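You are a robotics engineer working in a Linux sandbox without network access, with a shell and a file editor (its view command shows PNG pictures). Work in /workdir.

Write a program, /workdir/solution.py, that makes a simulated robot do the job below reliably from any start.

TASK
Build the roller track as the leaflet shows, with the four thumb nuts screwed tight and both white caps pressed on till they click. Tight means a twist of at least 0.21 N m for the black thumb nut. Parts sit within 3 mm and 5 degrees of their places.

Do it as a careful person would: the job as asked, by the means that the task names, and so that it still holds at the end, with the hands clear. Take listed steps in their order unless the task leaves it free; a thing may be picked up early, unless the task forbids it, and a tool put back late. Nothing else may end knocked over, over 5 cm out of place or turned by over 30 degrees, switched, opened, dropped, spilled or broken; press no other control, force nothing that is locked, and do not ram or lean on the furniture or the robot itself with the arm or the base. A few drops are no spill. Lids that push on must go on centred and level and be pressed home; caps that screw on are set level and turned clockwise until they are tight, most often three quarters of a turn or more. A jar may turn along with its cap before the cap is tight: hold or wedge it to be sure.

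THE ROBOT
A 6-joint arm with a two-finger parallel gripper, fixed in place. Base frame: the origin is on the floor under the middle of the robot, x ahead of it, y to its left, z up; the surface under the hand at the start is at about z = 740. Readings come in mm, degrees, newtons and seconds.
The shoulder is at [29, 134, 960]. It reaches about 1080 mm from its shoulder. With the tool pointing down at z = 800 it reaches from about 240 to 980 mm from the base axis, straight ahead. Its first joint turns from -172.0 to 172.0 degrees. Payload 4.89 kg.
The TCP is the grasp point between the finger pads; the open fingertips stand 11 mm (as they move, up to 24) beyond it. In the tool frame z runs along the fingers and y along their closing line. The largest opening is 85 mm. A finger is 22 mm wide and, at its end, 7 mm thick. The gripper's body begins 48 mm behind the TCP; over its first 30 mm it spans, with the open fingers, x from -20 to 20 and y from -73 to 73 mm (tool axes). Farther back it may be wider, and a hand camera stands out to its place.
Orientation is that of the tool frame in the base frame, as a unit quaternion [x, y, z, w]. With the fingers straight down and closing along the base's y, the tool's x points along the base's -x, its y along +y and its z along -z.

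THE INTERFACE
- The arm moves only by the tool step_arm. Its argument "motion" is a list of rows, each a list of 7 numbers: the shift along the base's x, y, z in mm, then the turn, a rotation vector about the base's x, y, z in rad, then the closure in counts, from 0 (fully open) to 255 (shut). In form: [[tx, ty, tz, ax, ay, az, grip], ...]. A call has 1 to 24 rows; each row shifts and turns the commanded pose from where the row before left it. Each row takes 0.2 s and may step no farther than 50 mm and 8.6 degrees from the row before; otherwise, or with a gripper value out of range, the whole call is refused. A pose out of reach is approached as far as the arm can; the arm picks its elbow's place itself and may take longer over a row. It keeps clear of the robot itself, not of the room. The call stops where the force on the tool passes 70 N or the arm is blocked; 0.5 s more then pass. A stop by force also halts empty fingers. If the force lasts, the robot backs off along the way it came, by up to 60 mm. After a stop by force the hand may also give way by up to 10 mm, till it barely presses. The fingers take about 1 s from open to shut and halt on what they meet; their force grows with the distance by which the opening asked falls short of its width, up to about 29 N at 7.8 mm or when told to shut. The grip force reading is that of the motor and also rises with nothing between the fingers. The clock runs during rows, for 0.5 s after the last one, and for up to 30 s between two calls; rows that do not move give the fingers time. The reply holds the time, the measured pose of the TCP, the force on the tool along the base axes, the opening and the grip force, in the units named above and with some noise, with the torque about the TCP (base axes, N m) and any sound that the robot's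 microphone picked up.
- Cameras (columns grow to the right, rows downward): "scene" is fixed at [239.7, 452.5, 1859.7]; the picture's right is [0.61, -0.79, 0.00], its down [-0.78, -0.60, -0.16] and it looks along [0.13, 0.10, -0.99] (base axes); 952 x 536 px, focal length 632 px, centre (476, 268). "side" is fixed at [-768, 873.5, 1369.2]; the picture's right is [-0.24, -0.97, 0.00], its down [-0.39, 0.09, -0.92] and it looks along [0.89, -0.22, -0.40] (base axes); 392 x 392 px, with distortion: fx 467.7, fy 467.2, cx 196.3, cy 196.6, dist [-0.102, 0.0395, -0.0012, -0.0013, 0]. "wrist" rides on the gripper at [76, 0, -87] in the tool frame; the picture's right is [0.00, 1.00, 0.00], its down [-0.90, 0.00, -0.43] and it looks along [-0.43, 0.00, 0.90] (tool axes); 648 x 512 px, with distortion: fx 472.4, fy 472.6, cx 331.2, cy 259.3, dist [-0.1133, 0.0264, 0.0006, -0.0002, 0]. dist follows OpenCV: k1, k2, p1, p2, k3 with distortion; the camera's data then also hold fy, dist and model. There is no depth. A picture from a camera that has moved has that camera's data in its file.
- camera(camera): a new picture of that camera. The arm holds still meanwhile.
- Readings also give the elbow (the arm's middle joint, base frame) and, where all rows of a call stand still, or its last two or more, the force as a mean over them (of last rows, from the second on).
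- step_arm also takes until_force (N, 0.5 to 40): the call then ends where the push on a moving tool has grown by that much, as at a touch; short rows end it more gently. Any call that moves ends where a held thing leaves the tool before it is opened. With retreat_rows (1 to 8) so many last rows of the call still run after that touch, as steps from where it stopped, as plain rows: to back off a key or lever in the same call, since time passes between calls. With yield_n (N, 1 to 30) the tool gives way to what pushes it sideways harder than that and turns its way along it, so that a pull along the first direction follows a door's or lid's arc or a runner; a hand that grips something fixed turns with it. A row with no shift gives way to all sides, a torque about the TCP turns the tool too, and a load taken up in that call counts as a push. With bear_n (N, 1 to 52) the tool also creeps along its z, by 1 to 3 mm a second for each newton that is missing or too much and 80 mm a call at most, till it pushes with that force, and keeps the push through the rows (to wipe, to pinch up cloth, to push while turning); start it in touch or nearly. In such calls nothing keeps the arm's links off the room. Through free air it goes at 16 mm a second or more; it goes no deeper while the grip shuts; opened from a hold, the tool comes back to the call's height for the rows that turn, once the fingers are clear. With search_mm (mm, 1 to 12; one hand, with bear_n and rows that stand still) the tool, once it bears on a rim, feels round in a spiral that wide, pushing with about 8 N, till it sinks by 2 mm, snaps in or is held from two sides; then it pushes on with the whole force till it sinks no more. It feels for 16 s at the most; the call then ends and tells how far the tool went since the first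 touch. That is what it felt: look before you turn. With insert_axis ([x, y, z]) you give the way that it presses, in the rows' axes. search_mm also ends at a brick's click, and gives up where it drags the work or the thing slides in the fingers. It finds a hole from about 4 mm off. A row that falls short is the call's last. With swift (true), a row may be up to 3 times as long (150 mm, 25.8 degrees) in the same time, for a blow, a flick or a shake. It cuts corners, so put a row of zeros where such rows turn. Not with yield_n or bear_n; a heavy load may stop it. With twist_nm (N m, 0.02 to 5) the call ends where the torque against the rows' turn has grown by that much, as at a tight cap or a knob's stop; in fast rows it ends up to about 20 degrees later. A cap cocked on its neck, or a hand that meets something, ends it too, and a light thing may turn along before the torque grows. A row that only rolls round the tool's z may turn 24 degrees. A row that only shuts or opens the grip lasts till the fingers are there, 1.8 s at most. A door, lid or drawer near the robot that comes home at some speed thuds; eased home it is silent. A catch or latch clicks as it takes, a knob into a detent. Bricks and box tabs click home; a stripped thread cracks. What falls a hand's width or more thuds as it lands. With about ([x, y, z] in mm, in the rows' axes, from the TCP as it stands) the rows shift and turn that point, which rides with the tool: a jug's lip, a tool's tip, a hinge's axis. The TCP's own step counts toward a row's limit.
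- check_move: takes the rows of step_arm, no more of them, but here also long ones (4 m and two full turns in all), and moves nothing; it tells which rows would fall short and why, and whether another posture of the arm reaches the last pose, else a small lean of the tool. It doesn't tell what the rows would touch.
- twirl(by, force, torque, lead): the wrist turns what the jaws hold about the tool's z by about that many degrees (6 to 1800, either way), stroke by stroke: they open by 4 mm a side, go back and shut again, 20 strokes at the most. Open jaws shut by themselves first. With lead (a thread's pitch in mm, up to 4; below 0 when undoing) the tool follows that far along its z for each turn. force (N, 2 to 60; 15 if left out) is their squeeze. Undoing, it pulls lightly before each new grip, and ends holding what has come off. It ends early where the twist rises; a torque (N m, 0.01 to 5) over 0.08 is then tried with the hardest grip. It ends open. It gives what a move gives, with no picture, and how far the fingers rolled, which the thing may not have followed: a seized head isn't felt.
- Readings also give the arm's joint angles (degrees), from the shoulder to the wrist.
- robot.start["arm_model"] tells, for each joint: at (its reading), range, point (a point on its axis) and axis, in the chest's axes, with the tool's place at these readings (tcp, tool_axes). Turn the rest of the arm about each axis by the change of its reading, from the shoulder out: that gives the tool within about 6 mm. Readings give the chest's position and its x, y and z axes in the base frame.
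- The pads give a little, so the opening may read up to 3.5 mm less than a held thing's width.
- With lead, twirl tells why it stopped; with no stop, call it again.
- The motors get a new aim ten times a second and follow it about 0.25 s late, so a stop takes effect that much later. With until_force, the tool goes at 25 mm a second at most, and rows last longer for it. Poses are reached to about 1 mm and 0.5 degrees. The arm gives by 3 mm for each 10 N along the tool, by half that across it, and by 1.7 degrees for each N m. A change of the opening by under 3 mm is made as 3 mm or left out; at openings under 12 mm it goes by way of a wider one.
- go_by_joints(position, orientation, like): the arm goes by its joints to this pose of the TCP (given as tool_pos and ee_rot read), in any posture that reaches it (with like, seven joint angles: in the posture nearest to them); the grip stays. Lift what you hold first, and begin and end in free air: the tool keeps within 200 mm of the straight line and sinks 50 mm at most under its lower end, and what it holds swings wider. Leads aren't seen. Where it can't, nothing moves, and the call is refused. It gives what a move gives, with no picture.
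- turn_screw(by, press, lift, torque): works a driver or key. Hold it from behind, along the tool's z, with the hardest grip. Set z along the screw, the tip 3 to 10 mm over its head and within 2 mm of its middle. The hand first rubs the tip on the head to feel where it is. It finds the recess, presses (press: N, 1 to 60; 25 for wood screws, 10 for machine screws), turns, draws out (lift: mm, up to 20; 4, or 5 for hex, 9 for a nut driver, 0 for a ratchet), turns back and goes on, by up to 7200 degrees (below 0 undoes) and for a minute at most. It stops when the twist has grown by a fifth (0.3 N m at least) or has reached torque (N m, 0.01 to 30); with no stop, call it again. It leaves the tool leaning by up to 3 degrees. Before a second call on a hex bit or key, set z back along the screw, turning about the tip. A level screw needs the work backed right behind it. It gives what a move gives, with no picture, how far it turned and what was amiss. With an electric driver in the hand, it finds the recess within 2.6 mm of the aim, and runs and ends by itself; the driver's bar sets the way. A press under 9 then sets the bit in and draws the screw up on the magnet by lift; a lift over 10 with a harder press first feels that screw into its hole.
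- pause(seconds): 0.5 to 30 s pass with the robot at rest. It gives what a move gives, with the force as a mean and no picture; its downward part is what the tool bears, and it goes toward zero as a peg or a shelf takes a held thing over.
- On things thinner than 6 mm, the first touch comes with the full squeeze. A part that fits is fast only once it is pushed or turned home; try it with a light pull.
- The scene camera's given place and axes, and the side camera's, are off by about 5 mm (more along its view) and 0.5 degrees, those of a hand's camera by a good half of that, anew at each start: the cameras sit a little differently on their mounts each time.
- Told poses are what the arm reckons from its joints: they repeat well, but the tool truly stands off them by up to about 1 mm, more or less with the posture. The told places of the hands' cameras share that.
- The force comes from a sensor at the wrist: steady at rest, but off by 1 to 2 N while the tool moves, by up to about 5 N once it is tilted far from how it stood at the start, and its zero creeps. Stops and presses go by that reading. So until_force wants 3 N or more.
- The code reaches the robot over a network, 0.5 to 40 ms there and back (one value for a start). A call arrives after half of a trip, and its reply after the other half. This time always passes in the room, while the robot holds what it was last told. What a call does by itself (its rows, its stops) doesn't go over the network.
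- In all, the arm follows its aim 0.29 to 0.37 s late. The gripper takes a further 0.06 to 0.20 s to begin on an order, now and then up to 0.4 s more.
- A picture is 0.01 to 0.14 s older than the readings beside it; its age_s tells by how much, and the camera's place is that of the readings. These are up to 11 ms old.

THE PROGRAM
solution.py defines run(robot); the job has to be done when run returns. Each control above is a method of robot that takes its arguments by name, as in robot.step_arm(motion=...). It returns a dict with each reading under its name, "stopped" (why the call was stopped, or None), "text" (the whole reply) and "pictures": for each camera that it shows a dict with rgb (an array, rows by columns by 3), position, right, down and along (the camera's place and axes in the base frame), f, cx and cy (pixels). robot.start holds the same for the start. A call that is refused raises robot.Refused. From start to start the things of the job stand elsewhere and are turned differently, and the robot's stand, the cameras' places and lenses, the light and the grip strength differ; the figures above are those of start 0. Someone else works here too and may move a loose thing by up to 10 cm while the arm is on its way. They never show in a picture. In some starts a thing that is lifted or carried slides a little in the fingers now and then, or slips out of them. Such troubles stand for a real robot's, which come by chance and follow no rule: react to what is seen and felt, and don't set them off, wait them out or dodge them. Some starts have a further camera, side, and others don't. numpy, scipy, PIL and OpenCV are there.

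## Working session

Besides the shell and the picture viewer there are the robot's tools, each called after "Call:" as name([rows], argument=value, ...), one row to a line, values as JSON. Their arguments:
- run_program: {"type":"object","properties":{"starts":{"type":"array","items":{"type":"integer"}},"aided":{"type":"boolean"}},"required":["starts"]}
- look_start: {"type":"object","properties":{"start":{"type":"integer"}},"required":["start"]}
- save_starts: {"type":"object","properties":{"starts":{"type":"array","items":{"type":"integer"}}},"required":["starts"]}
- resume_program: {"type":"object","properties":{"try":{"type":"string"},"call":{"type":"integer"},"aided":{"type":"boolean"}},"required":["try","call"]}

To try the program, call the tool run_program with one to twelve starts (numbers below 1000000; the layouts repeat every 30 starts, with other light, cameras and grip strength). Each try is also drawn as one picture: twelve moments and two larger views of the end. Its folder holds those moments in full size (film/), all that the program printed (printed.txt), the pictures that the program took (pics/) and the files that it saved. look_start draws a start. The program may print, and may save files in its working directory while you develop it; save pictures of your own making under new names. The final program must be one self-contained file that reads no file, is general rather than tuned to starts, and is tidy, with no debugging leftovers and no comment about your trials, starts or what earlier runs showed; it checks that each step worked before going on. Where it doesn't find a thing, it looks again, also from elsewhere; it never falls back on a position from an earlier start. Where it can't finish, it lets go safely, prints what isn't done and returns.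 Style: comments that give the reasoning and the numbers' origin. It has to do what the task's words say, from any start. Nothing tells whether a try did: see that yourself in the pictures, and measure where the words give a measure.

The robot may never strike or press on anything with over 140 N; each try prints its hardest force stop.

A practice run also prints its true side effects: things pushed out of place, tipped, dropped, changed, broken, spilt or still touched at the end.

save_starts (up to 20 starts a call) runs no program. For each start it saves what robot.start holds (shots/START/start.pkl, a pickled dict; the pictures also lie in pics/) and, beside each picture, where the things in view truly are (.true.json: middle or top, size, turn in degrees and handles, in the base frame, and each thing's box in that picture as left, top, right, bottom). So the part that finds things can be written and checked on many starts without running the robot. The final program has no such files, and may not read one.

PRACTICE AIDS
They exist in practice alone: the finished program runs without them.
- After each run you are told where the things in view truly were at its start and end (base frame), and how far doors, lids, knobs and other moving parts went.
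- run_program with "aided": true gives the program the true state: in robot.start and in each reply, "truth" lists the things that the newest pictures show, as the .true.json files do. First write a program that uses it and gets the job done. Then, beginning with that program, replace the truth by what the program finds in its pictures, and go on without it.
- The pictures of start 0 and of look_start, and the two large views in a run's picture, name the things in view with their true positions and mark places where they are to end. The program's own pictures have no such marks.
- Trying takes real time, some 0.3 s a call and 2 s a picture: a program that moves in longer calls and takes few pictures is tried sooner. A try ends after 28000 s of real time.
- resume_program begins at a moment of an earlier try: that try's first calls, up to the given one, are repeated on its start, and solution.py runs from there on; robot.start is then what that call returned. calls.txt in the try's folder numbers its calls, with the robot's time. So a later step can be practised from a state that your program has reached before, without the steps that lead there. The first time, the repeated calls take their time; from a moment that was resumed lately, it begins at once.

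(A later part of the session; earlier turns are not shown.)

Call:
run_program(starts=[13021,14133,15244,16355,17466,18577,19688,20799,21910,23022,24133,25244])

```text
start 13021: the program ran to its end; ended at 1993 s after 944 calls; force stops 0; side effects: none; picture: runs/058_start13021/film.png
truly, at the start (base frame, mm): notched rail middle [448.0, 759.0, 764.0], turned -135.0 degrees; guide bar middle [373.0, 840.0, 760.0], turned 45.0 degrees; notched rail middle [443.0, 836.0, 764.0], turned -139.0 degrees; guide bar middle [254.0, 906.0, 756.0], turned -117.0 degrees; track roller middle [722.0, 291.0, 766.0], turned 45.0 degrees; track roller middle [761.0, 330.0, 766.0], turned 45.0 degrees; track roller middle [800.0, 368.0, 766.0], turned 45.0 degrees; track roller middle [839.0, 407.0, 766.0], turned 45.0 degrees; track roller middle [878.0, 446.0, 766.0], turned 45.0 degrees; track roller middle [916.0, 485.0, 766.0], turned 45.0 degrees; end stop middle [617.0, 462.0, 775.0], turned 45.0 degrees; black thumb nut middle [354.0, 599.0, 753.0], turned -76.0 degrees; black thumb nut middle [463.0, 623.0, 760.0], turned 96.0 degrees; black thumb nut middle [459.0, 528.0, 760.0], turned 13.0 degrees; black thumb nut middle [531.0, 487.0, 760.0], turned 120.0 degrees; pin cap middle [619.0, 389.0, 760.0], turned 32.0 degrees
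truly, at the end (base frame, mm): notched rail middle [703.0, 702.0, 778.0], turned -45.0 degrees; guide bar middle [703.0, 702.0, 798.0], turned -45.0 degrees; notched rail middle [583.0, 582.0, 778.0], turned 135.0 degrees; guide bar middle [583.0, 581.0, 798.0], turned 135.0 degrees; track roller middle [564.0, 721.0, 782.0], turned 135.0 degrees; track roller middle [595.0, 689.0, 782.0], turned 135.0 degrees; track roller middle [627.0, 657.0, 782.0], turned 135.0 degrees; track roller middle [659.0, 626.0, 782.0], turned 135.0 degrees; track roller middle [690.0, 594.0, 782.0], turned 135.0 degrees; track roller middle [723.0, 562.0, 782.0], turned 135.0 degrees; end stop middle [742.0, 542.0, 789.0], turned 135.0 degrees; black thumb nut middle [603.0, 801.0, 814.0], turned -52.0 degrees; black thumb nut middle [801.0, 603.0, 814.0], turned 112.0 degrees; black thumb nut middle [483.0, 681.0, 814.0], turned 145.0 degrees; black thumb nut middle [681.0, 483.0, 814.0], turned -113.0 degrees; pin cap middle [721.0, 523.0, 821.0], turned 18.0 degrees
far cap: the part has slipped out of the fingers
The roller track is built.

start 14133: the program ran to its end; ended at 1723 s after 780 calls; force stops 0; side effects: none; picture: runs/058_start14133/film.png
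truly, at the start (base frame, mm): notched rail middle [377.0, 688.0, 764.0], turned -135.0 degrees; guide bar middle [235.0, 895.0, 749.0], turned -143.0 degrees; notched rail middle [338.0, 727.0, 764.0], turned 45.0 degrees; guide bar middle [244.0, 774.0, 760.0], turned 41.0 degrees; track roller middle [651.0, 220.0, 766.0], turned 45.0 degrees; track roller middle [690.0, 259.0, 766.0], turned 45.0 degrees; track roller middle [729.0, 298.0, 766.0], turned 45.0 degrees; track roller middle [768.0, 337.0, 766.0], turned 45.0 degrees; track roller middle [807.0, 375.0, 766.0], turned 45.0 degrees; track roller middle [846.0, 414.0, 766.0], turned 45.0 degrees; end stop middle [585.0, 325.0, 775.0], turned 119.0 degrees; black thumb nut middle [361.0, 467.0, 760.0], turned -169.0 degrees; black thumb nut middle [326.0, 549.0, 760.0], turned -24.0 degrees; black thumb nut middle [499.0, 307.0, 755.0], turned 135.0 degrees; black thumb nut middle [426.0, 452.0, 760.0], turned 32.0 degrees; pin cap middle [435.0, 397.0, 760.0], turned 93.0 degrees
truly, at the end (base frame, mm): notched rail middle [633.0, 631.0, 778.0], turned -45.0 degrees; guide bar middle [511.0, 512.0, 798.0], turned 135.0 degrees; notched rail middle [512.0, 510.0, 778.0], turned 135.0 degrees; guide bar middle [632.0, 632.0, 798.0], turned -45.0 degrees; track roller middle [493.0, 650.0, 782.0], turned 135.0 degrees; track roller middle [525.0, 618.0, 782.0], turned 135.0 degrees; track roller middle [556.0, 586.0, 782.0], turned 135.0 degrees; track roller middle [588.0, 555.0, 782.0], turned 135.0 degrees; track roller middle [620.0, 522.0, 782.0], turned 135.0 degrees; track roller middle [652.0, 491.0, 782.0], turned 135.0 degrees; end stop middle [671.0, 472.0, 789.0], turned 135.0 degrees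; black thumb nut middle [413.0, 610.0, 814.0], turned -41.0 degrees; black thumb nut middle [731.0, 532.0, 814.0], turned 86.0 degrees; black thumb nut middle [533.0, 730.0, 814.0], turned -111.0 degrees; black thumb nut middle [610.0, 412.0, 814.0], turned 149.0 degrees; pin cap middle [690.0, 492.0, 821.0], turned 94.0 degrees
The roller track is built.

start 15244: the program ran to its end; ended at 1667 s after 731 calls; force stops 0; side effects: none; picture: runs/058_start15244/film.png
truly, at the start (base frame, mm): notched rail middle [342.0, 653.0, 764.0], turned -135.0 degrees; guide bar middle [160.0, 800.0, 755.0], turned -127.0 degrees; notched rail middle [286.0, 704.0, 764.0], turned -144.0 degrees; guide bar middle [235.0, 757.0, 760.0], turned -132.0 degrees; track roller middle [616.0, 185.0, 766.0], turned 45.0 degrees; track roller middle [655.0, 223.0, 766.0], turned 45.0 degrees; track roller middle [694.0, 262.0, 766.0], turned 45.0 degrees; track roller middle [733.0, 301.0, 766.0], turned 45.0 degrees; track roller middle [771.0, 340.0, 766.0], turned 45.0 degrees; track roller middle [810.0, 379.0, 766.0], turned 45.0 degrees; end stop middle [540.0, 284.0, 775.0], turned -45.0 degrees; black thumb nut middle [378.0, 438.0, 760.0], turned -126.0 degrees; black thumb nut middle [389.0, 369.0, 760.0], turned -174.0 degrees; black thumb nut middle [262.0, 508.0, 760.0], turned 133.0 degrees; black thumb nut middle [419.0, 467.0, 760.0], turned 32.0 degrees; pin cap middle [631.0, 377.0, 760.0], turned 57.0 degrees
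truly, at the end (base frame, mm): notched rail middle [597.0, 596.0, 778.0], turned -45.0 degrees; guide bar middle [477.0, 475.0, 798.0], turned 135.0 degrees; notched rail middle [477.0, 476.0, 778.0], turned 135.0 degrees; guide bar middle [597.0, 596.0, 798.0], turned 135.0 degrees; track roller middle [458.0, 616.0, 782.0], turned 135.0 degrees; track roller middle [490.0, 584.0, 782.0], turned 135.0 degrees; track roller middle [522.0, 553.0, 782.0], turned 135.0 degrees; track roller middle [554.0, 521.0, 782.0], turned 135.0 degrees; track roller middle [585.0, 489.0, 782.0], turned 135.0 degrees; track roller middle [617.0, 457.0, 782.0], turned 135.0 degrees; end stop middle [636.0, 437.0, 789.0], turned -45.0 degrees; black thumb nut middle [575.0, 377.0, 814.0], turned -21.0 degrees; black thumb nut middle [377.0, 575.0, 814.0], turned -31.0 degrees; black thumb nut middle [696.0, 497.0, 814.0], turned -129.0 degrees; black thumb nut middle [498.0, 695.0, 814.0], turned 160.0 degrees; pin cap middle [616.0, 417.0, 821.0], turned 132.0 degrees
The roller track is built.

start 16355: the program ran to its end; ended at 1802 s after 795 calls; force stops 0; side effects: none; picture: runs/058_start16355/film.png
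truly, at the start (base frame, mm): notched rail middle [342.0, 794.0, 764.0], turned -135.0 degrees; guide bar middle [267.0, 875.0, 760.0], turned 45.0 degrees; notched rail middle [303.0, 833.0, 764.0], turned 45.0 degrees; guide bar middle [189.0, 952.0, 759.0], turned 67.0 degrees; track roller middle [616.0, 326.0, 766.0], turned 45.0 degrees; track roller middle [655.0, 365.0, 766.0], turned 45.0 degrees; track roller middle [694.0, 404.0, 766.0], turned 45.0 degrees; track roller middle [733.0, 443.0, 766.0], turned 45.0 degrees; track roller middle [771.0, 482.0, 766.0], turned 45.0 degrees; track roller middle [810.0, 520.0, 766.0], turned 45.0 degrees; end stop middle [532.0, 463.0, 775.0], turned -140.0 degrees; black thumb nut middle [331.0, 684.0, 760.0], turned -45.0 degrees; black thumb nut middle [336.0, 616.0, 760.0], turned -45.0 degrees; black thumb nut middle [280.0, 629.0, 760.0], turned -121.0 degrees; black thumb nut middle [423.0, 513.0, 760.0], turned -164.0 degrees; pin cap middle [520.0, 392.0, 760.0], turned 97.0 degrees
truly, at the end (base frame, mm): notched rail middle [596.0, 738.0, 778.0], turned -45.0 degrees; guide bar middle [597.0, 737.0, 798.0], turned 135.0 degrees; notched rail middle [475.0, 618.0, 778.0], turned 135.0 degrees; guide bar middle [475.0, 618.0, 798.0], turned 135.0 degrees; track roller middle [456.0, 757.0, 782.0], turned 134.0 degrees; track roller middle [488.0, 725.0, 782.0], turned 135.0 degrees; track roller middle [519.0, 693.0, 782.0], turned 135.0 degrees; track roller middle [551.0, 662.0, 782.0], turned 135.0 degrees; track roller middle [583.0, 630.0, 782.0], turned 135.0 degrees; track roller middle [615.0, 598.0, 782.0], turned 135.0 degrees; end stop middle [635.0, 578.0, 789.0], turned -45.0 degrees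; black thumb nut middle [497.0, 837.0, 814.0], turned 5.0 degrees; black thumb nut middle [695.0, 638.0, 814.0], turned 66.0 degrees; black thumb nut middle [575.0, 518.0, 814.0], turned -20.0 degrees; black thumb nut middle [377.0, 717.0, 814.0], turned -26.0 degrees; pin cap middle [655.0, 598.0, 821.0], turned 103.0 degrees
The roller track is built.

start 17466: the program ran to its end; ended at 1983 s after 930 calls; force stops 0; side effects: none; picture: runs/058_start17466/film.png
truly, at the start (base frame, mm): notched rail middle [412.0, 794.0, 764.0], turned -135.0 degrees; guide bar middle [332.0, 861.0, 760.0], turned -140.0 degrees; notched rail middle [373.0, 833.0, 764.0], turned 45.0 degrees; guide bar middle [278.0, 983.0, 748.0], turned 45.0 degrees; track roller middle [687.0, 326.0, 766.0], turned 45.0 degrees; track roller middle [726.0, 365.0, 766.0], turned 45.0 degrees; track roller middle [764.0, 404.0, 766.0], turned 45.0 degrees; track roller middle [803.0, 443.0, 766.0], turned 45.0 degrees; track roller middle [842.0, 482.0, 766.0], turned 45.0 degrees; track roller middle [881.0, 520.0, 766.0], turned 45.0 degrees; end stop middle [582.0, 497.0, 775.0], turned 45.0 degrees; black thumb nut middle [433.0, 585.0, 760.0], turned -114.0 degrees; black thumb nut middle [487.0, 483.0, 760.0], turned -151.0 degrees; black thumb nut middle [556.0, 451.0, 760.0], turned -37.0 degrees; black thumb nut middle [349.0, 653.0, 760.0], turned 166.0 degrees; pin cap middle [433.0, 663.0, 760.0], turned 158.0 degrees
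truly, at the end (base frame, mm): notched rail middle [667.0, 738.0, 778.0], turned -45.0 degrees; guide bar middle [667.0, 737.0, 798.0], turned 135.0 degrees; notched rail middle [547.0, 617.0, 778.0], turned 135.0 degrees; guide bar middle [547.0, 617.0, 798.0], turned -45.0 degrees; track roller middle [529.0, 758.0, 782.0], turned 135.0 degrees; track roller middle [560.0, 726.0, 782.0], turned 135.0 degrees; track roller middle [592.0, 693.0, 782.0], turned 135.0 degrees; track roller middle [623.0, 662.0, 782.0], turned 135.0 degrees; track roller middle [656.0, 630.0, 782.0], turned 135.0 degrees; track roller middle [687.0, 598.0, 782.0], turned 135.0 degrees; end stop middle [706.0, 579.0, 789.0], turned 135.0 degrees; black thumb nut middle [766.0, 638.0, 814.0], turned -89.0 degrees; black thumb nut middle [448.0, 716.0, 814.0], turned -13.0 degrees; black thumb nut middle [645.0, 518.0, 814.0], turned 87.0 degrees; black thumb nut middle [568.0, 836.0, 814.0], turned -175.0 degrees; pin cap middle [686.0, 558.0, 821.0], turned 132.0 degrees
far rail: the rail is no longer where it was
near guide bar: the part has slipped out of the fingers
The roller track is built.

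start 18577: the program ran to its end; ended at 2022 s after 934 calls; force stops 0; side effects: none; picture: runs/058_start18577/film.png
truly, at the start (base frame, mm): notched rail middle [377.0, 759.0, 764.0], turned -135.0 degrees; guide bar middle [303.0, 840.0, 760.0], turned 45.0 degrees; notched rail middle [338.0, 798.0, 764.0], turned 45.0 degrees; guide bar middle [315.0, 900.0, 760.0], turned 46.0 degrees; track roller middle [651.0, 291.0, 766.0], turned 45.0 degrees; track roller middle [690.0, 330.0, 766.0], turned 45.0 degrees; track roller middle [729.0, 368.0, 766.0], turned 45.0 degrees; track roller middle [768.0, 407.0, 766.0], turned 45.0 degrees; track roller middle [807.0, 446.0, 766.0], turned 45.0 degrees; track roller middle [846.0, 485.0, 766.0], turned 45.0 degrees; end stop middle [547.0, 462.0, 775.0], turned 45.0 degrees; black thumb nut middle [358.0, 610.0, 760.0], turned 97.0 degrees; black thumb nut middle [389.0, 540.0, 760.0], turned -115.0 degrees; black thumb nut middle [309.0, 574.0, 754.0], turned 116.0 degrees; black thumb nut middle [448.0, 570.0, 760.0], turned 148.0 degrees; pin cap middle [436.0, 511.0, 760.0], turned -38.0 degrees
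truly, at the end (base frame, mm): notched rail middle [632.0, 702.0, 778.0], turned -45.0 degrees; guide bar middle [632.0, 701.0, 798.0], turned -45.0 degrees; notched rail middle [512.0, 582.0, 778.0], turned 135.0 degrees; guide bar middle [512.0, 582.0, 798.0], turned -45.0 degrees; track roller middle [493.0, 722.0, 782.0], turned 135.0 degrees; track roller middle [525.0, 690.0, 782.0], turned 135.0 degrees; track roller middle [556.0, 658.0, 782.0], turned 135.0 degrees; track roller middle [588.0, 626.0, 782.0], turned 135.0 degrees; track roller middle [620.0, 594.0, 782.0], turned 135.0 degrees; track roller middle [652.0, 561.0, 782.0], turned 135.0 degrees; end stop middle [671.0, 543.0, 789.0], turned 135.0 degrees; black thumb nut middle [610.0, 483.0, 814.0], turned -140.0 degrees; black thumb nut middle [413.0, 681.0, 814.0], turned 21.0 degrees; black thumb nut middle [533.0, 801.0, 814.0], turned 158.0 degrees; black thumb nut middle [731.0, 603.0, 814.0], turned -98.0 degrees; pin cap middle [690.0, 563.0, 821.0], turned -48.0 degrees
near rail: the rail is no longer where it was
end stop: the part has slipped out of the fingers
The roller track is built.

start 19688: the program ran to its end; ended at 1645 s after 736 calls; force stops 0; side effects: none; picture: runs/058_start19688/film.png
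truly, at the start (base frame, mm): notched rail middle [271.0, 653.0, 764.0], turned -135.0 degrees; guide bar middle [197.0, 734.0, 760.0], turned 45.0 degrees; notched rail middle [232.0, 692.0, 764.0], turned 45.0 degrees; guide bar middle [132.0, 774.0, 760.0], turned -122.0 degrees; track roller middle [545.0, 185.0, 766.0], turned 45.0 degrees; track roller middle [584.0, 223.0, 766.0], turned 45.0 degrees; track roller middle [623.0, 262.0, 766.0], turned 45.0 degrees; track roller middle [662.0, 301.0, 766.0], turned 45.0 degrees; track roller middle [701.0, 340.0, 766.0], turned 45.0 degrees; track roller middle [740.0, 379.0, 766.0], turned 45.0 degrees; end stop middle [470.0, 351.0, 775.0], turned -146.0 degrees; black thumb nut middle [458.0, 286.0, 760.0], turned 36.0 degrees; black thumb nut middle [245.0, 545.0, 760.0], turned -92.0 degrees; black thumb nut middle [297.0, 433.0, 760.0], turned 156.0 degrees; black thumb nut middle [345.0, 468.0, 760.0], turned 165.0 degrees; pin cap middle [405.0, 347.0, 760.0], turned 131.0 degrees
truly, at the end (base frame, mm): notched rail middle [525.0, 595.0, 778.0], turned -45.0 degrees; guide bar middle [525.0, 595.0, 798.0], turned -45.0 degrees; notched rail middle [405.0, 474.0, 778.0], turned 135.0 degrees; guide bar middle [405.0, 474.0, 798.0], turned 135.0 degrees; track roller middle [386.0, 614.0, 782.0], turned 135.0 degrees; track roller middle [417.0, 582.0, 782.0], turned 135.0 degrees; track roller middle [450.0, 551.0, 782.0], turned 135.0 degrees; track roller middle [481.0, 519.0, 782.0], turned 135.0 degrees; track roller middle [513.0, 487.0, 782.0], turned 135.0 degrees; track roller middle [545.0, 455.0, 782.0], turned 135.0 degrees; end stop middle [565.0, 436.0, 789.0], turned -45.0 degrees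; black thumb nut middle [306.0, 574.0, 814.0], turned -157.0 degrees; black thumb nut middle [426.0, 694.0, 814.0], turned 25.0 degrees; black thumb nut middle [504.0, 376.0, 814.0], turned -96.0 degrees; black thumb nut middle [624.0, 496.0, 814.0], turned -81.0 degrees; pin cap middle [584.0, 456.0, 821.0], turned 134.0 degrees
The roller track is built.

start 20799: the program ran to its end; ended at 1929 s after 890 calls; force stops 0; side effects: none; picture: runs/058_start20799/film.png
truly, at the start (base frame, mm): notched rail middle [483.0, 723.0, 764.0], turned -135.0 degrees; guide bar middle [342.0, 874.0, 760.0], turned -135.0 degrees; notched rail middle [444.0, 762.0, 764.0], turned 45.0 degrees; guide bar middle [442.0, 852.0, 760.0], turned 39.0 degrees; track roller middle [757.0, 255.0, 766.0], turned 45.0 degrees; track roller middle [796.0, 294.0, 766.0], turned 45.0 degrees; track roller middle [835.0, 333.0, 766.0], turned 45.0 degrees; track roller middle [874.0, 372.0, 766.0], turned 45.0 degrees; track roller middle [913.0, 411.0, 766.0], turned 45.0 degrees; track roller middle [952.0, 450.0, 766.0], turned 45.0 degrees; end stop middle [653.0, 426.0, 775.0], turned 45.0 degrees; black thumb nut middle [482.0, 587.0, 760.0], turned 87.0 degrees; black thumb nut middle [494.0, 453.0, 755.0], turned 137.0 degrees; black thumb nut middle [518.0, 434.0, 753.0], turned 138.0 degrees; black thumb nut middle [565.0, 513.0, 760.0], turned -1.0 degrees; pin cap middle [586.0, 436.0, 760.0], turned 50.0 degrees
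truly, at the end (base frame, mm): notched rail middle [738.0, 667.0, 778.0], turned -45.0 degrees; guide bar middle [737.0, 667.0, 798.0], turned 135.0 degrees; notched rail middle [618.0, 546.0, 778.0], turned 135.0 degrees; guide bar middle [618.0, 546.0, 798.0], turned -45.0 degrees; track roller middle [599.0, 687.0, 782.0], turned 135.0 degrees; track roller middle [631.0, 655.0, 782.0], turned 135.0 degrees; track roller middle [663.0, 623.0, 782.0], turned 135.0 degrees; track roller middle [695.0, 591.0, 782.0], turned 135.0 degrees; track roller middle [727.0, 559.0, 782.0], turned 135.0 degrees; track roller middle [758.0, 527.0, 782.0], turned 135.0 degrees; end stop middle [777.0, 508.0, 789.0], turned 135.0 degrees; black thumb nut middle [716.0, 447.0, 814.0], turned -176.0 degrees; black thumb nut middle [837.0, 568.0, 814.0], turned 148.0 degrees; black thumb nut middle [639.0, 766.0, 814.0], turned -180.0 degrees; black thumb nut middle [518.0, 645.0, 814.0], turned 144.0 degrees; pin cap middle [757.0, 488.0, 821.0], turned 53.0 degrees
The roller track is built.

start 21910: the program ran to its end; ended at 1906 s after 868 calls; force stops 0; side effects: none; picture: runs/058_start21910/film.png
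truly, at the start (base frame, mm): notched rail middle [235.0, 688.0, 764.0], turned -135.0 degrees; guide bar middle [161.0, 769.0, 760.0], turned 45.0 degrees; notched rail middle [197.0, 727.0, 764.0], turned 45.0 degrees; guide bar middle [122.0, 808.0, 760.0], turned 45.0 degrees; track roller middle [510.0, 220.0, 766.0], turned 45.0 degrees; track roller middle [549.0, 259.0, 766.0], turned 45.0 degrees; track roller middle [588.0, 298.0, 766.0], turned 45.0 degrees; track roller middle [627.0, 337.0, 766.0], turned 45.0 degrees; track roller middle [665.0, 375.0, 766.0], turned 45.0 degrees; track roller middle [704.0, 414.0, 766.0], turned 45.0 degrees; end stop middle [286.0, 455.0, 775.0], turned 46.0 degrees; black thumb nut middle [225.0, 578.0, 760.0], turned -45.0 degrees; black thumb nut middle [159.0, 504.0, 755.0], turned 134.0 degrees; black thumb nut middle [253.0, 542.0, 760.0], turned 41.0 degrees; black thumb nut middle [256.0, 412.0, 750.0], turned 149.0 degrees; pin cap middle [381.0, 330.0, 760.0], turned 30.0 degrees
truly, at the end (base frame, mm): notched rail middle [490.0, 632.0, 778.0], turned -45.0 degrees; guide bar middle [490.0, 631.0, 798.0], turned 135.0 degrees; notched rail middle [369.0, 511.0, 778.0], turned 135.0 degrees; guide bar middle [369.0, 511.0, 798.0], turned 135.0 degrees; track roller middle [351.0, 652.0, 782.0], turned 135.0 degrees; track roller middle [382.0, 619.0, 782.0], turned 135.0 degrees; track roller middle [415.0, 589.0, 782.0], turned 135.0 degrees; track roller middle [447.0, 557.0, 782.0], turned 135.0 degrees; track roller middle [478.0, 525.0, 782.0], turned 135.0 degrees; track roller middle [509.0, 493.0, 782.0], turned 135.0 degrees; end stop middle [528.0, 472.0, 789.0], turned -45.0 degrees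; black thumb nut middle [469.0, 412.0, 814.0], turned 57.0 degrees; black thumb nut middle [391.0, 730.0, 814.0], turned 44.0 degrees; black thumb nut middle [271.0, 610.0, 814.0], turned -126.0 degrees; black thumb nut middle [589.0, 532.0, 814.0], turned -73.0 degrees; pin cap middle [549.0, 492.0, 821.0], turned 32.0 degrees
roller 3: the part has slipped out of the fingers
The roller track is built.

start 23022: the program ran to its end; ended at 1718 s after 779 calls; force stops 0; side effects: none; picture: runs/058_start23022/film.png
truly, at the start (base frame, mm): notched rail middle [342.0, 723.0, 764.0], turned -135.0 degrees; guide bar middle [267.0, 805.0, 760.0], turned 45.0 degrees; notched rail middle [303.0, 762.0, 764.0], turned 45.0 degrees; guide bar middle [223.0, 912.0, 759.0], turned 16.0 degrees; track roller middle [616.0, 255.0, 766.0], turned 45.0 degrees; track roller middle [655.0, 294.0, 766.0], turned 45.0 degrees; track roller middle [694.0, 333.0, 766.0], turned 45.0 degrees; track roller middle [733.0, 372.0, 766.0], turned 45.0 degrees; track roller middle [771.0, 411.0, 766.0], turned 45.0 degrees; track roller middle [810.0, 450.0, 766.0], turned 45.0 degrees; end stop middle [511.0, 426.0, 775.0], turned 45.0 degrees; black thumb nut middle [273.0, 570.0, 760.0], turned 107.0 degrees; black thumb nut middle [295.0, 515.0, 751.0], turned 142.0 degrees; black thumb nut middle [369.0, 501.0, 760.0], turned 95.0 degrees; black thumb nut middle [450.0, 501.0, 760.0], turned -81.0 degrees; pin cap middle [382.0, 560.0, 760.0], turned 57.0 degrees
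truly, at the end (base frame, mm): notched rail middle [597.0, 667.0, 778.0], turned -45.0 degrees; guide bar middle [596.0, 667.0, 798.0], turned -45.0 degrees; notched rail middle [477.0, 546.0, 778.0], turned 135.0 degrees; guide bar middle [476.0, 545.0, 798.0], turned -45.0 degrees; track roller middle [457.0, 687.0, 782.0], turned 135.0 degrees; track roller middle [489.0, 654.0, 782.0], turned 135.0 degrees; track roller middle [521.0, 622.0, 782.0], turned 135.0 degrees; track roller middle [553.0, 591.0, 782.0], turned 135.0 degrees; track roller middle [585.0, 559.0, 782.0], turned 135.0 degrees; track roller middle [616.0, 528.0, 782.0], turned 135.0 degrees; end stop middle [636.0, 507.0, 789.0], turned 135.0 degrees; black thumb nut middle [575.0, 447.0, 814.0], turned -156.0 degrees; black thumb nut middle [497.0, 766.0, 814.0], turned -98.0 degrees; black thumb nut middle [377.0, 646.0, 814.0], turned -131.0 degrees; black thumb nut middle [695.0, 568.0, 814.0], turned 33.0 degrees; pin cap middle [615.0, 488.0, 821.0], turned 44.0 degrees
The roller track is built.

start 24133: the program ran to its end; ended at 1721 s after 768 calls; force stops 0; side effects: none; picture: runs/058_start24133/film.png
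truly, at the start (base frame, mm): notched rail middle [306.0, 759.0, 764.0], turned -135.0 degrees; guide bar middle [232.0, 840.0, 760.0], turned 45.0 degrees; notched rail middle [267.0, 798.0, 764.0], turned 45.0 degrees; guide bar middle [193.0, 879.0, 760.0], turned 45.0 degrees; track roller middle [581.0, 291.0, 766.0], turned 45.0 degrees; track roller middle [619.0, 330.0, 766.0], turned 45.0 degrees; track roller middle [658.0, 368.0, 766.0], turned 45.0 degrees; track roller middle [697.0, 407.0, 766.0], turned 45.0 degrees; track roller middle [736.0, 446.0, 766.0], turned 45.0 degrees; track roller middle [775.0, 485.0, 766.0], turned 45.0 degrees; end stop middle [431.0, 424.0, 775.0], turned 137.0 degrees; black thumb nut middle [247.0, 612.0, 760.0], turned 23.0 degrees; black thumb nut middle [273.0, 666.0, 760.0], turned -104.0 degrees; black thumb nut middle [467.0, 392.0, 760.0], turned 52.0 degrees; black thumb nut middle [428.0, 531.0, 760.0], turned 22.0 degrees; pin cap middle [621.0, 489.0, 760.0], turned 5.0 degrees
truly, at the end (base frame, mm): notched rail middle [561.0, 702.0, 778.0], turned -45.0 degrees; guide bar middle [560.0, 702.0, 798.0], turned 135.0 degrees; notched rail middle [441.0, 582.0, 778.0], turned 135.0 degrees; guide bar middle [440.0, 582.0, 798.0], turned 135.0 degrees; track roller middle [421.0, 722.0, 782.0], turned 135.0 degrees; track roller middle [453.0, 690.0, 782.0], turned 135.0 degrees; track roller middle [485.0, 658.0, 782.0], turned 135.0 degrees; track roller middle [517.0, 627.0, 782.0], turned 135.0 degrees; track roller middle [549.0, 595.0, 782.0], turned 135.0 degrees; track roller middle [581.0, 563.0, 782.0], turned 135.0 degrees; end stop middle [600.0, 543.0, 789.0], turned 135.0 degrees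; black thumb nut middle [539.0, 483.0, 814.0], turned 121.0 degrees; black thumb nut middle [462.0, 801.0, 814.0], turned 21.0 degrees; black thumb nut middle [342.0, 681.0, 814.0], turned -148.0 degrees; black thumb nut middle [660.0, 603.0, 814.0], turned 144.0 degrees; pin cap middle [580.0, 523.0, 821.0], turned 48.0 degrees
thumb nut 1: the thumb nut is no longer where it was
The roller track is built.

start 25244: the program ran to its end; ended at 1791 s after 827 calls; force stops 0; side effects: none; picture: runs/058_start25244/film.png
truly, at the start (base frame, mm): notched rail middle [306.0, 759.0, 764.0], turned -135.0 degrees; guide bar middle [232.0, 840.0, 760.0], turned 45.0 degrees; notched rail middle [267.0, 798.0, 764.0], turned 45.0 degrees; guide bar middle [117.0, 869.0, 760.0], turned -151.0 degrees; track roller middle [581.0, 291.0, 766.0], turned 45.0 degrees; track roller middle [619.0, 330.0, 766.0], turned 45.0 degrees; track roller middle [658.0, 368.0, 766.0], turned 45.0 degrees; track roller middle [697.0, 407.0, 766.0], turned 45.0 degrees; track roller middle [736.0, 446.0, 766.0], turned 45.0 degrees; track roller middle [775.0, 485.0, 766.0], turned 45.0 degrees; end stop middle [440.0, 470.0, 775.0], turned 164.0 degrees; black thumb nut middle [272.0, 635.0, 760.0], turned -59.0 degrees; black thumb nut middle [224.0, 602.0, 760.0], turned 39.0 degrees; black thumb nut middle [416.0, 535.0, 760.0], turned 70.0 degrees; black thumb nut middle [338.0, 513.0, 760.0], turned 87.0 degrees; pin cap middle [573.0, 461.0, 760.0], turned -14.0 degrees
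truly, at the end (base frame, mm): notched rail middle [561.0, 701.0, 778.0], turned -45.0 degrees; guide bar middle [561.0, 701.0, 798.0], turned 135.0 degrees; notched rail middle [440.0, 581.0, 778.0], turned 135.0 degrees; guide bar middle [441.0, 581.0, 798.0], turned -45.0 degrees; track roller middle [422.0, 721.0, 782.0], turned 135.0 degrees; track roller middle [454.0, 689.0, 782.0], turned 135.0 degrees; track roller middle [485.0, 658.0, 782.0], turned 135.0 degrees; track roller middle [517.0, 625.0, 782.0], turned 135.0 degrees; track roller middle [549.0, 594.0, 782.0], turned 135.0 degrees; track roller middle [580.0, 561.0, 782.0], turned 135.0 degrees; end stop middle [600.0, 542.0, 789.0], turned 135.0 degrees; black thumb nut middle [660.0, 602.0, 814.0], turned 44.0 degrees; black thumb nut middle [539.0, 482.0, 814.0], turned 151.0 degrees; black thumb nut middle [462.0, 801.0, 814.0], turned -103.0 degrees; black thumb nut middle [342.0, 681.0, 814.0], turned -134.0 degrees; pin cap middle [580.0, 523.0, 821.0], turned -120.0 degrees
thumb nut 2: the thumb nut is no longer where it was
near cap: the cap is no longer where it was
The roller track is built.
```

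```bash
cd /workdir && cat dev/farcap.py; python3 dev/farcap.py 058 13021:742,542 14133:671,472 15244:636,437 16355:635,578 17466:706,579 18577:671,543 19688:565,436 20799:777,508 21910:528,472 23022:636,507 24133:600,543 25244:600,542; ls runs/058_start13021 runs/058_start13021/film
```

```text
# farcap.py RUN start:x,y ... (the stop's true end place): crops at the stop in the last scene frame and late wrist pictures
import sys; sys.path.insert(0,'/workdir/dev')
from util import *
def view(f,png=None,opening=None):
    p=json.load(open(f[:-4]+'.json')); p['rgb']=cv2.resize(cv2.imread(png or f),cv2.imread(f).shape[1::-1],interpolation=cv2.INTER_AREA)[...,::-1]; return View(p,opening)
def crop(v,P,half):
    c=v.project(P); h=half*v.f[0]/np.linalg.norm(P-v.pose.p); M=np.array([[80/h,0,80-80/h*c[0]],[0,80/h,80-80/h*c[1]]])
    return cv2.warpAffine((255*(v.rgb[...,::-1]/255)**0.75).astype(np.uint8),M,(160,160),flags=cv2.INTER_CUBIC)
ims=[]
for a in sys.argv[2:]:
    s,xy=a.split(':'); d=f'/workdir/runs/{sys.argv[1]}_start{s}'; P=np.array([*map(float,xy.split(',')),821]); far=P+[20,20,0]
    f=sorted(glob.glob(d+'/pics/*_scene.png'))[0]; last=sorted(glob.glob(d+'/film/*.png'))[-1]
    o=[crop(view(f,last),P,70)]
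    fs=sorted(glob.glob(d+'/pics/*_wrist.png'),key=lambda f:int(f.split('/')[-1].split('_')[0]))[-6:]
    vs=[view(f,opening=85) for f in fs]; vs=[v for v in vs if sample(v.free,v.project(far)[None,None])[0,0]>0]
    o.append(crop(vs[-1],P,70) if vs else o[0]*0)
    o=np.hstack(o); cv2.putText(o,s,(5,20),0,0.7,(0,255,255),2); ims.append(o)
save('/tmp/ends.png',ims,3,flip=False)
runs/058_start13021:
calls.txt
film
film.png
pics
printed.txt
solution.py

runs/058_start13021/film:
00_0s.png
01_71s.png
02_118s.png
03_200s.png
04_317s.png
05_488s.png
06_680s.png
07_936s.png
08_1153s.png
09_1424s.png
10_1666s.png
11_1993s.png
```

View /tmp/ends.png

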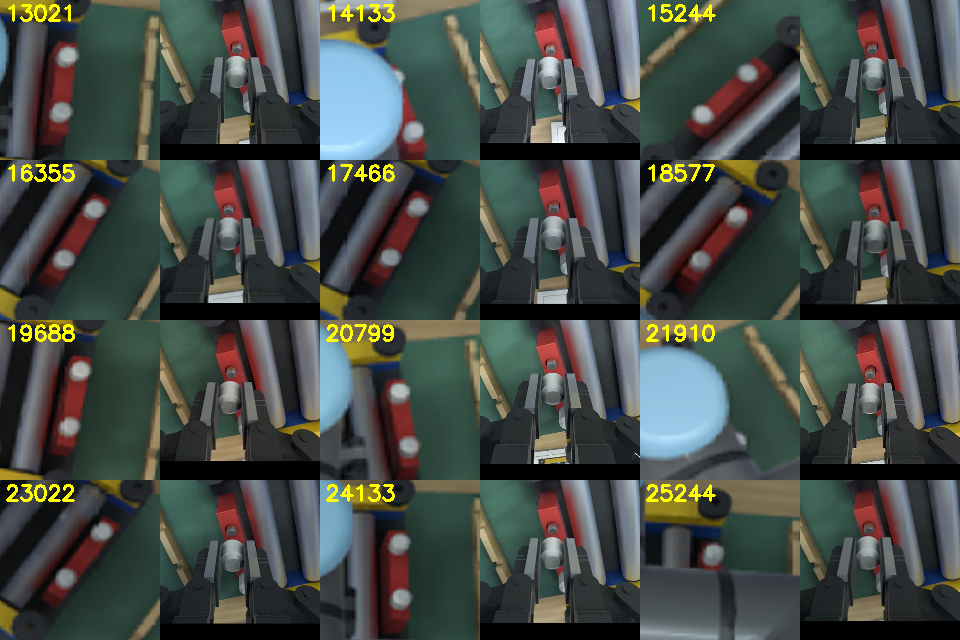

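View /workdir/runs/058_start17466/film.png

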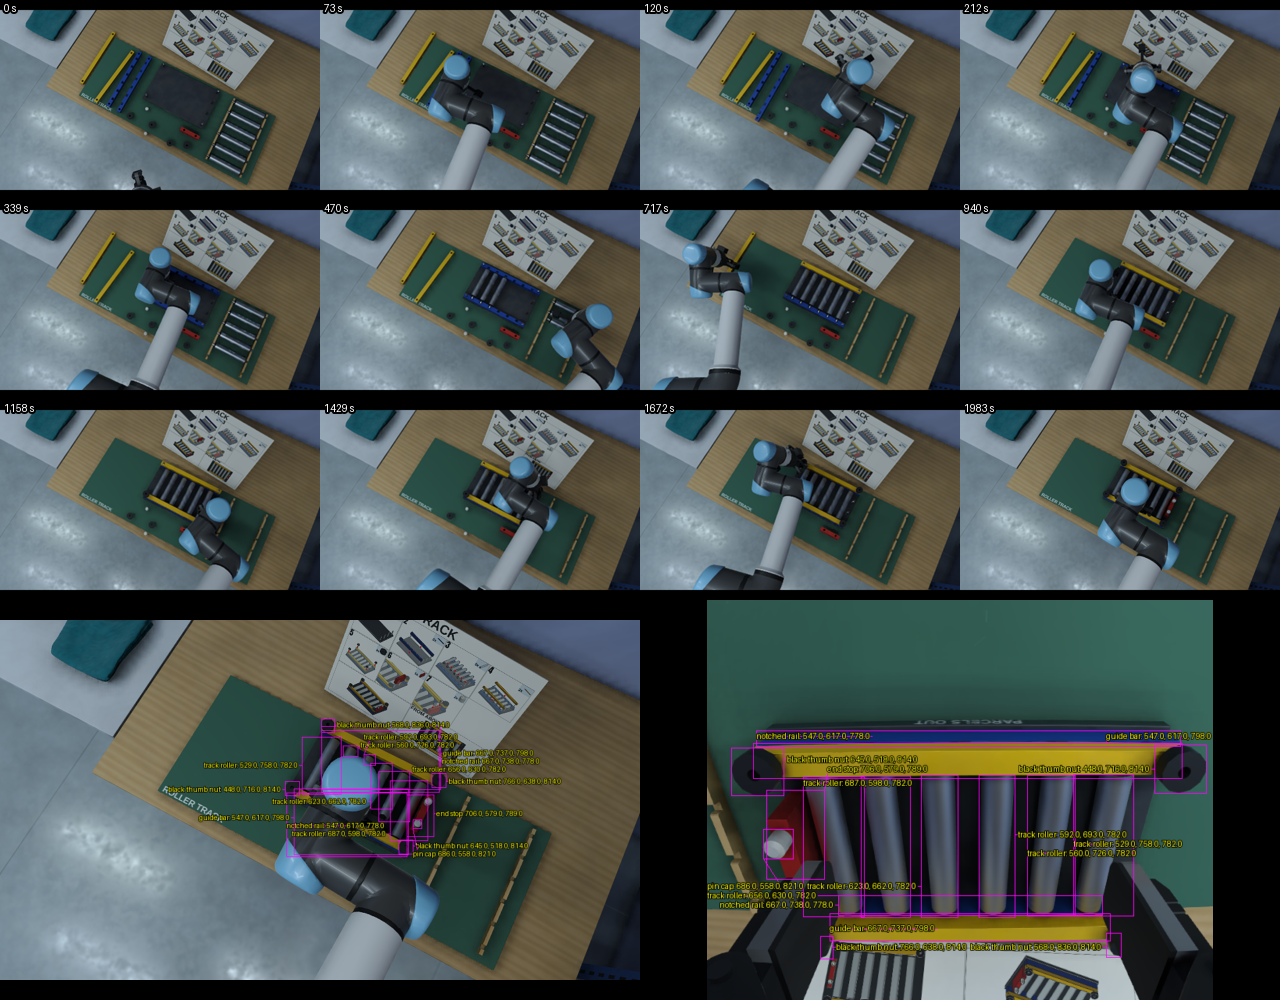

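```bash
cd /workdir && f=$(ls runs/058_start21910/pics/*_wrist.png | sort -t/ -k4 -n | tail -1); echo $f; cp $f /tmp/last.png; cat > /tmp/m.py <<'E'
import numpy as np
# true end places as printed: (rails, bars, rollers, stop, nuts, cap)
D={13021:"703 702 583 582|703 702 583 581|564 721 595 689 627 657 659 626 690 594 723 562|742 542|603 801 801 603 483 681 681 483|721 523",
14133:"633 631 512 510|511 512 632 632|493 650 525 618 556 586 588 555 620 522 652 491|671 472|413 610 731 532 533 730 610 412|690 492",
15244:"597 596 477 476|477 475 597 596|458 616 490 584 522 553 554 521 585 489 617 457|636 437|575 377 377 575 696 497 498 695|616 417",
16355:"596 738 475 618|597 737 475 618|456 757 488 725 519 693 551 662 583 630 615 598|635 578|497 837 695 638 575 518 377 717|655 598",
17466:"667 738 547 617|667 737 547 617|529 758 560 726 592 693 623 662 656 630 687 598|706 579|766 638 448 716 645 518 568 836|686 558",
18577:"632 702 512 582|632 701 512 582|493 722 525 690 556 658 588 626 620 594 652 561|671 543|610 483 413 681 533 801 731 603|690 563",
19688:"525 595 405 474|525 595 405 474|386 614 417 582 450 551 481 519 513 487 545 455|565 436|306 574 426 694 504 376 624 496|584 456",
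20799:"738 667 618 546|737 667 618 546|599 687 631 655 663 623 695 591 727 559 758 527|777 508|716 447 837 568 639 766 518 645|757 488",
21910:"490 632 369 511|490 631 369 511|351 652 382 619 415 589 447 557 478 525 509 493|528 472|469 412 391 730 271 610 589 532|549 492",
23022:"597 667 477 546|596 667 476 545|457 687 489 654 521 622 553 591 585 559 616 528|636 507|575 447 497 766 377 646 695 568|615 488",
24133:"561 702 441 582|560 702 440 582|421 722 453 690 485 658 517 627 549 595 581 563|600 543|539 483 462 801 342 681 660 603|580 523",
25244:"561 701 440 581|561 701 441 581|422 721 454 689 485 658 517 625 549 594 580 561|600 542|660 602 539 482 462 801 342 681|580 523"}
S=[[(0,85),(0,-85)]]*2+[[(x,0) for x in np.arange(-112.5,113,45)],[(140,0)],[(a*140,b*85) for a in(1,-1) for b in(1,-1)],[(140,28),(140,-28)]]
R=np.array([[1,-1],[1,1]])/2**.5
for s,d in D.items():
    G=[np.array(g.split(),float).reshape(-1,2) for g in d.split('|')]; c=G[4].mean(0)
    print(s,[round(max(np.linalg.norm((p-c)@R.T-np.array(seats),axis=1).min() for p in g),1) for g,seats in zip(G,S)])
E
python3 /tmp/m.py; cmp solution.py runs/058_start13021/solution.py && echo same
```

```text
runs/058_start21910/pics/930_wrist.png
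13021 [np.float64(1.1), np.float64(1.4), np.float64(1.6), np.float64(1.4), np.float64(0.1), np.float64(0.3)]
14133 [np.float64(1.2), np.float64(1.3), np.float64(1.4), np.float64(0.3), np.float64(0.6), np.float64(0.6)]
15244 [np.float64(0.6), np.float64(1.1), np.float64(1.8), np.float64(0.5), np.float64(0.4), np.float64(0.4)]
16355 [np.float64(1.1), np.float64(1.1), np.float64(1.2), np.float64(0.5), np.float64(0.6), np.float64(0.4)]
17466 [np.float64(0.9), np.float64(0.4), np.float64(2.3), np.float64(1.0), np.float64(0.6), np.float64(0.2)]
18577 [np.float64(0.4), np.float64(1.1), np.float64(1.6), np.float64(0.3), np.float64(0.6), np.float64(0.6)]
19688 [np.float64(0.9), np.float64(0.9), np.float64(0.9), np.float64(1.0), np.float64(0.1), np.float64(0.3)]
20799 [np.float64(0.7), np.float64(0.7), np.float64(1.8), np.float64(0.7), np.float64(0.6), np.float64(0.4)]
21910 [np.float64(0.9), np.float64(0.9), np.float64(2.3), np.float64(1.0), np.float64(0.1), np.float64(0.3)]
23022 [np.float64(1.3), np.float64(1.6), np.float64(1.3), np.float64(1.3), np.float64(0.7), np.float64(0.2)]
24133 [np.float64(0.4), np.float64(0.9), np.float64(1.0), np.float64(0.3), np.float64(0.6), np.float64(0.2)]
25244 [np.float64(0.8), np.float64(0.6), np.float64(1.0), np.float64(0.6), np.float64(0.8), np.float64(0.3)]
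same
```

View /tmp/last.png

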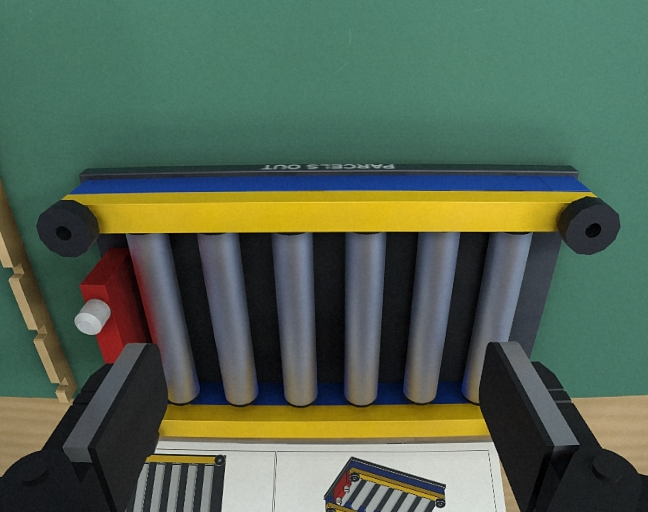

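```bash
cd /workdir && grep -n -i -E "open\(|pickle|truth|import |print\(|trial|earlier|\bruns?\b.*#|#.*\bstarts?\b|TODO|debug" solution.py; python3 -m py_compile solution.py && cmp solution.py /tmp/final_058.py && echo ok
```

```text
8:import contextlib
9:import functools
10:import itertools
12:import cv2
13:import numpy as np
14:from scipy.spatial.transform import Rotation
1694:                print(f"{name}: {trouble}")
1707:        print("The roller track is built.")
1709:        print(f"Stopped, as {trouble}. Not done: {', '.join(name for name, _, _ in steps)}.")
ok
```

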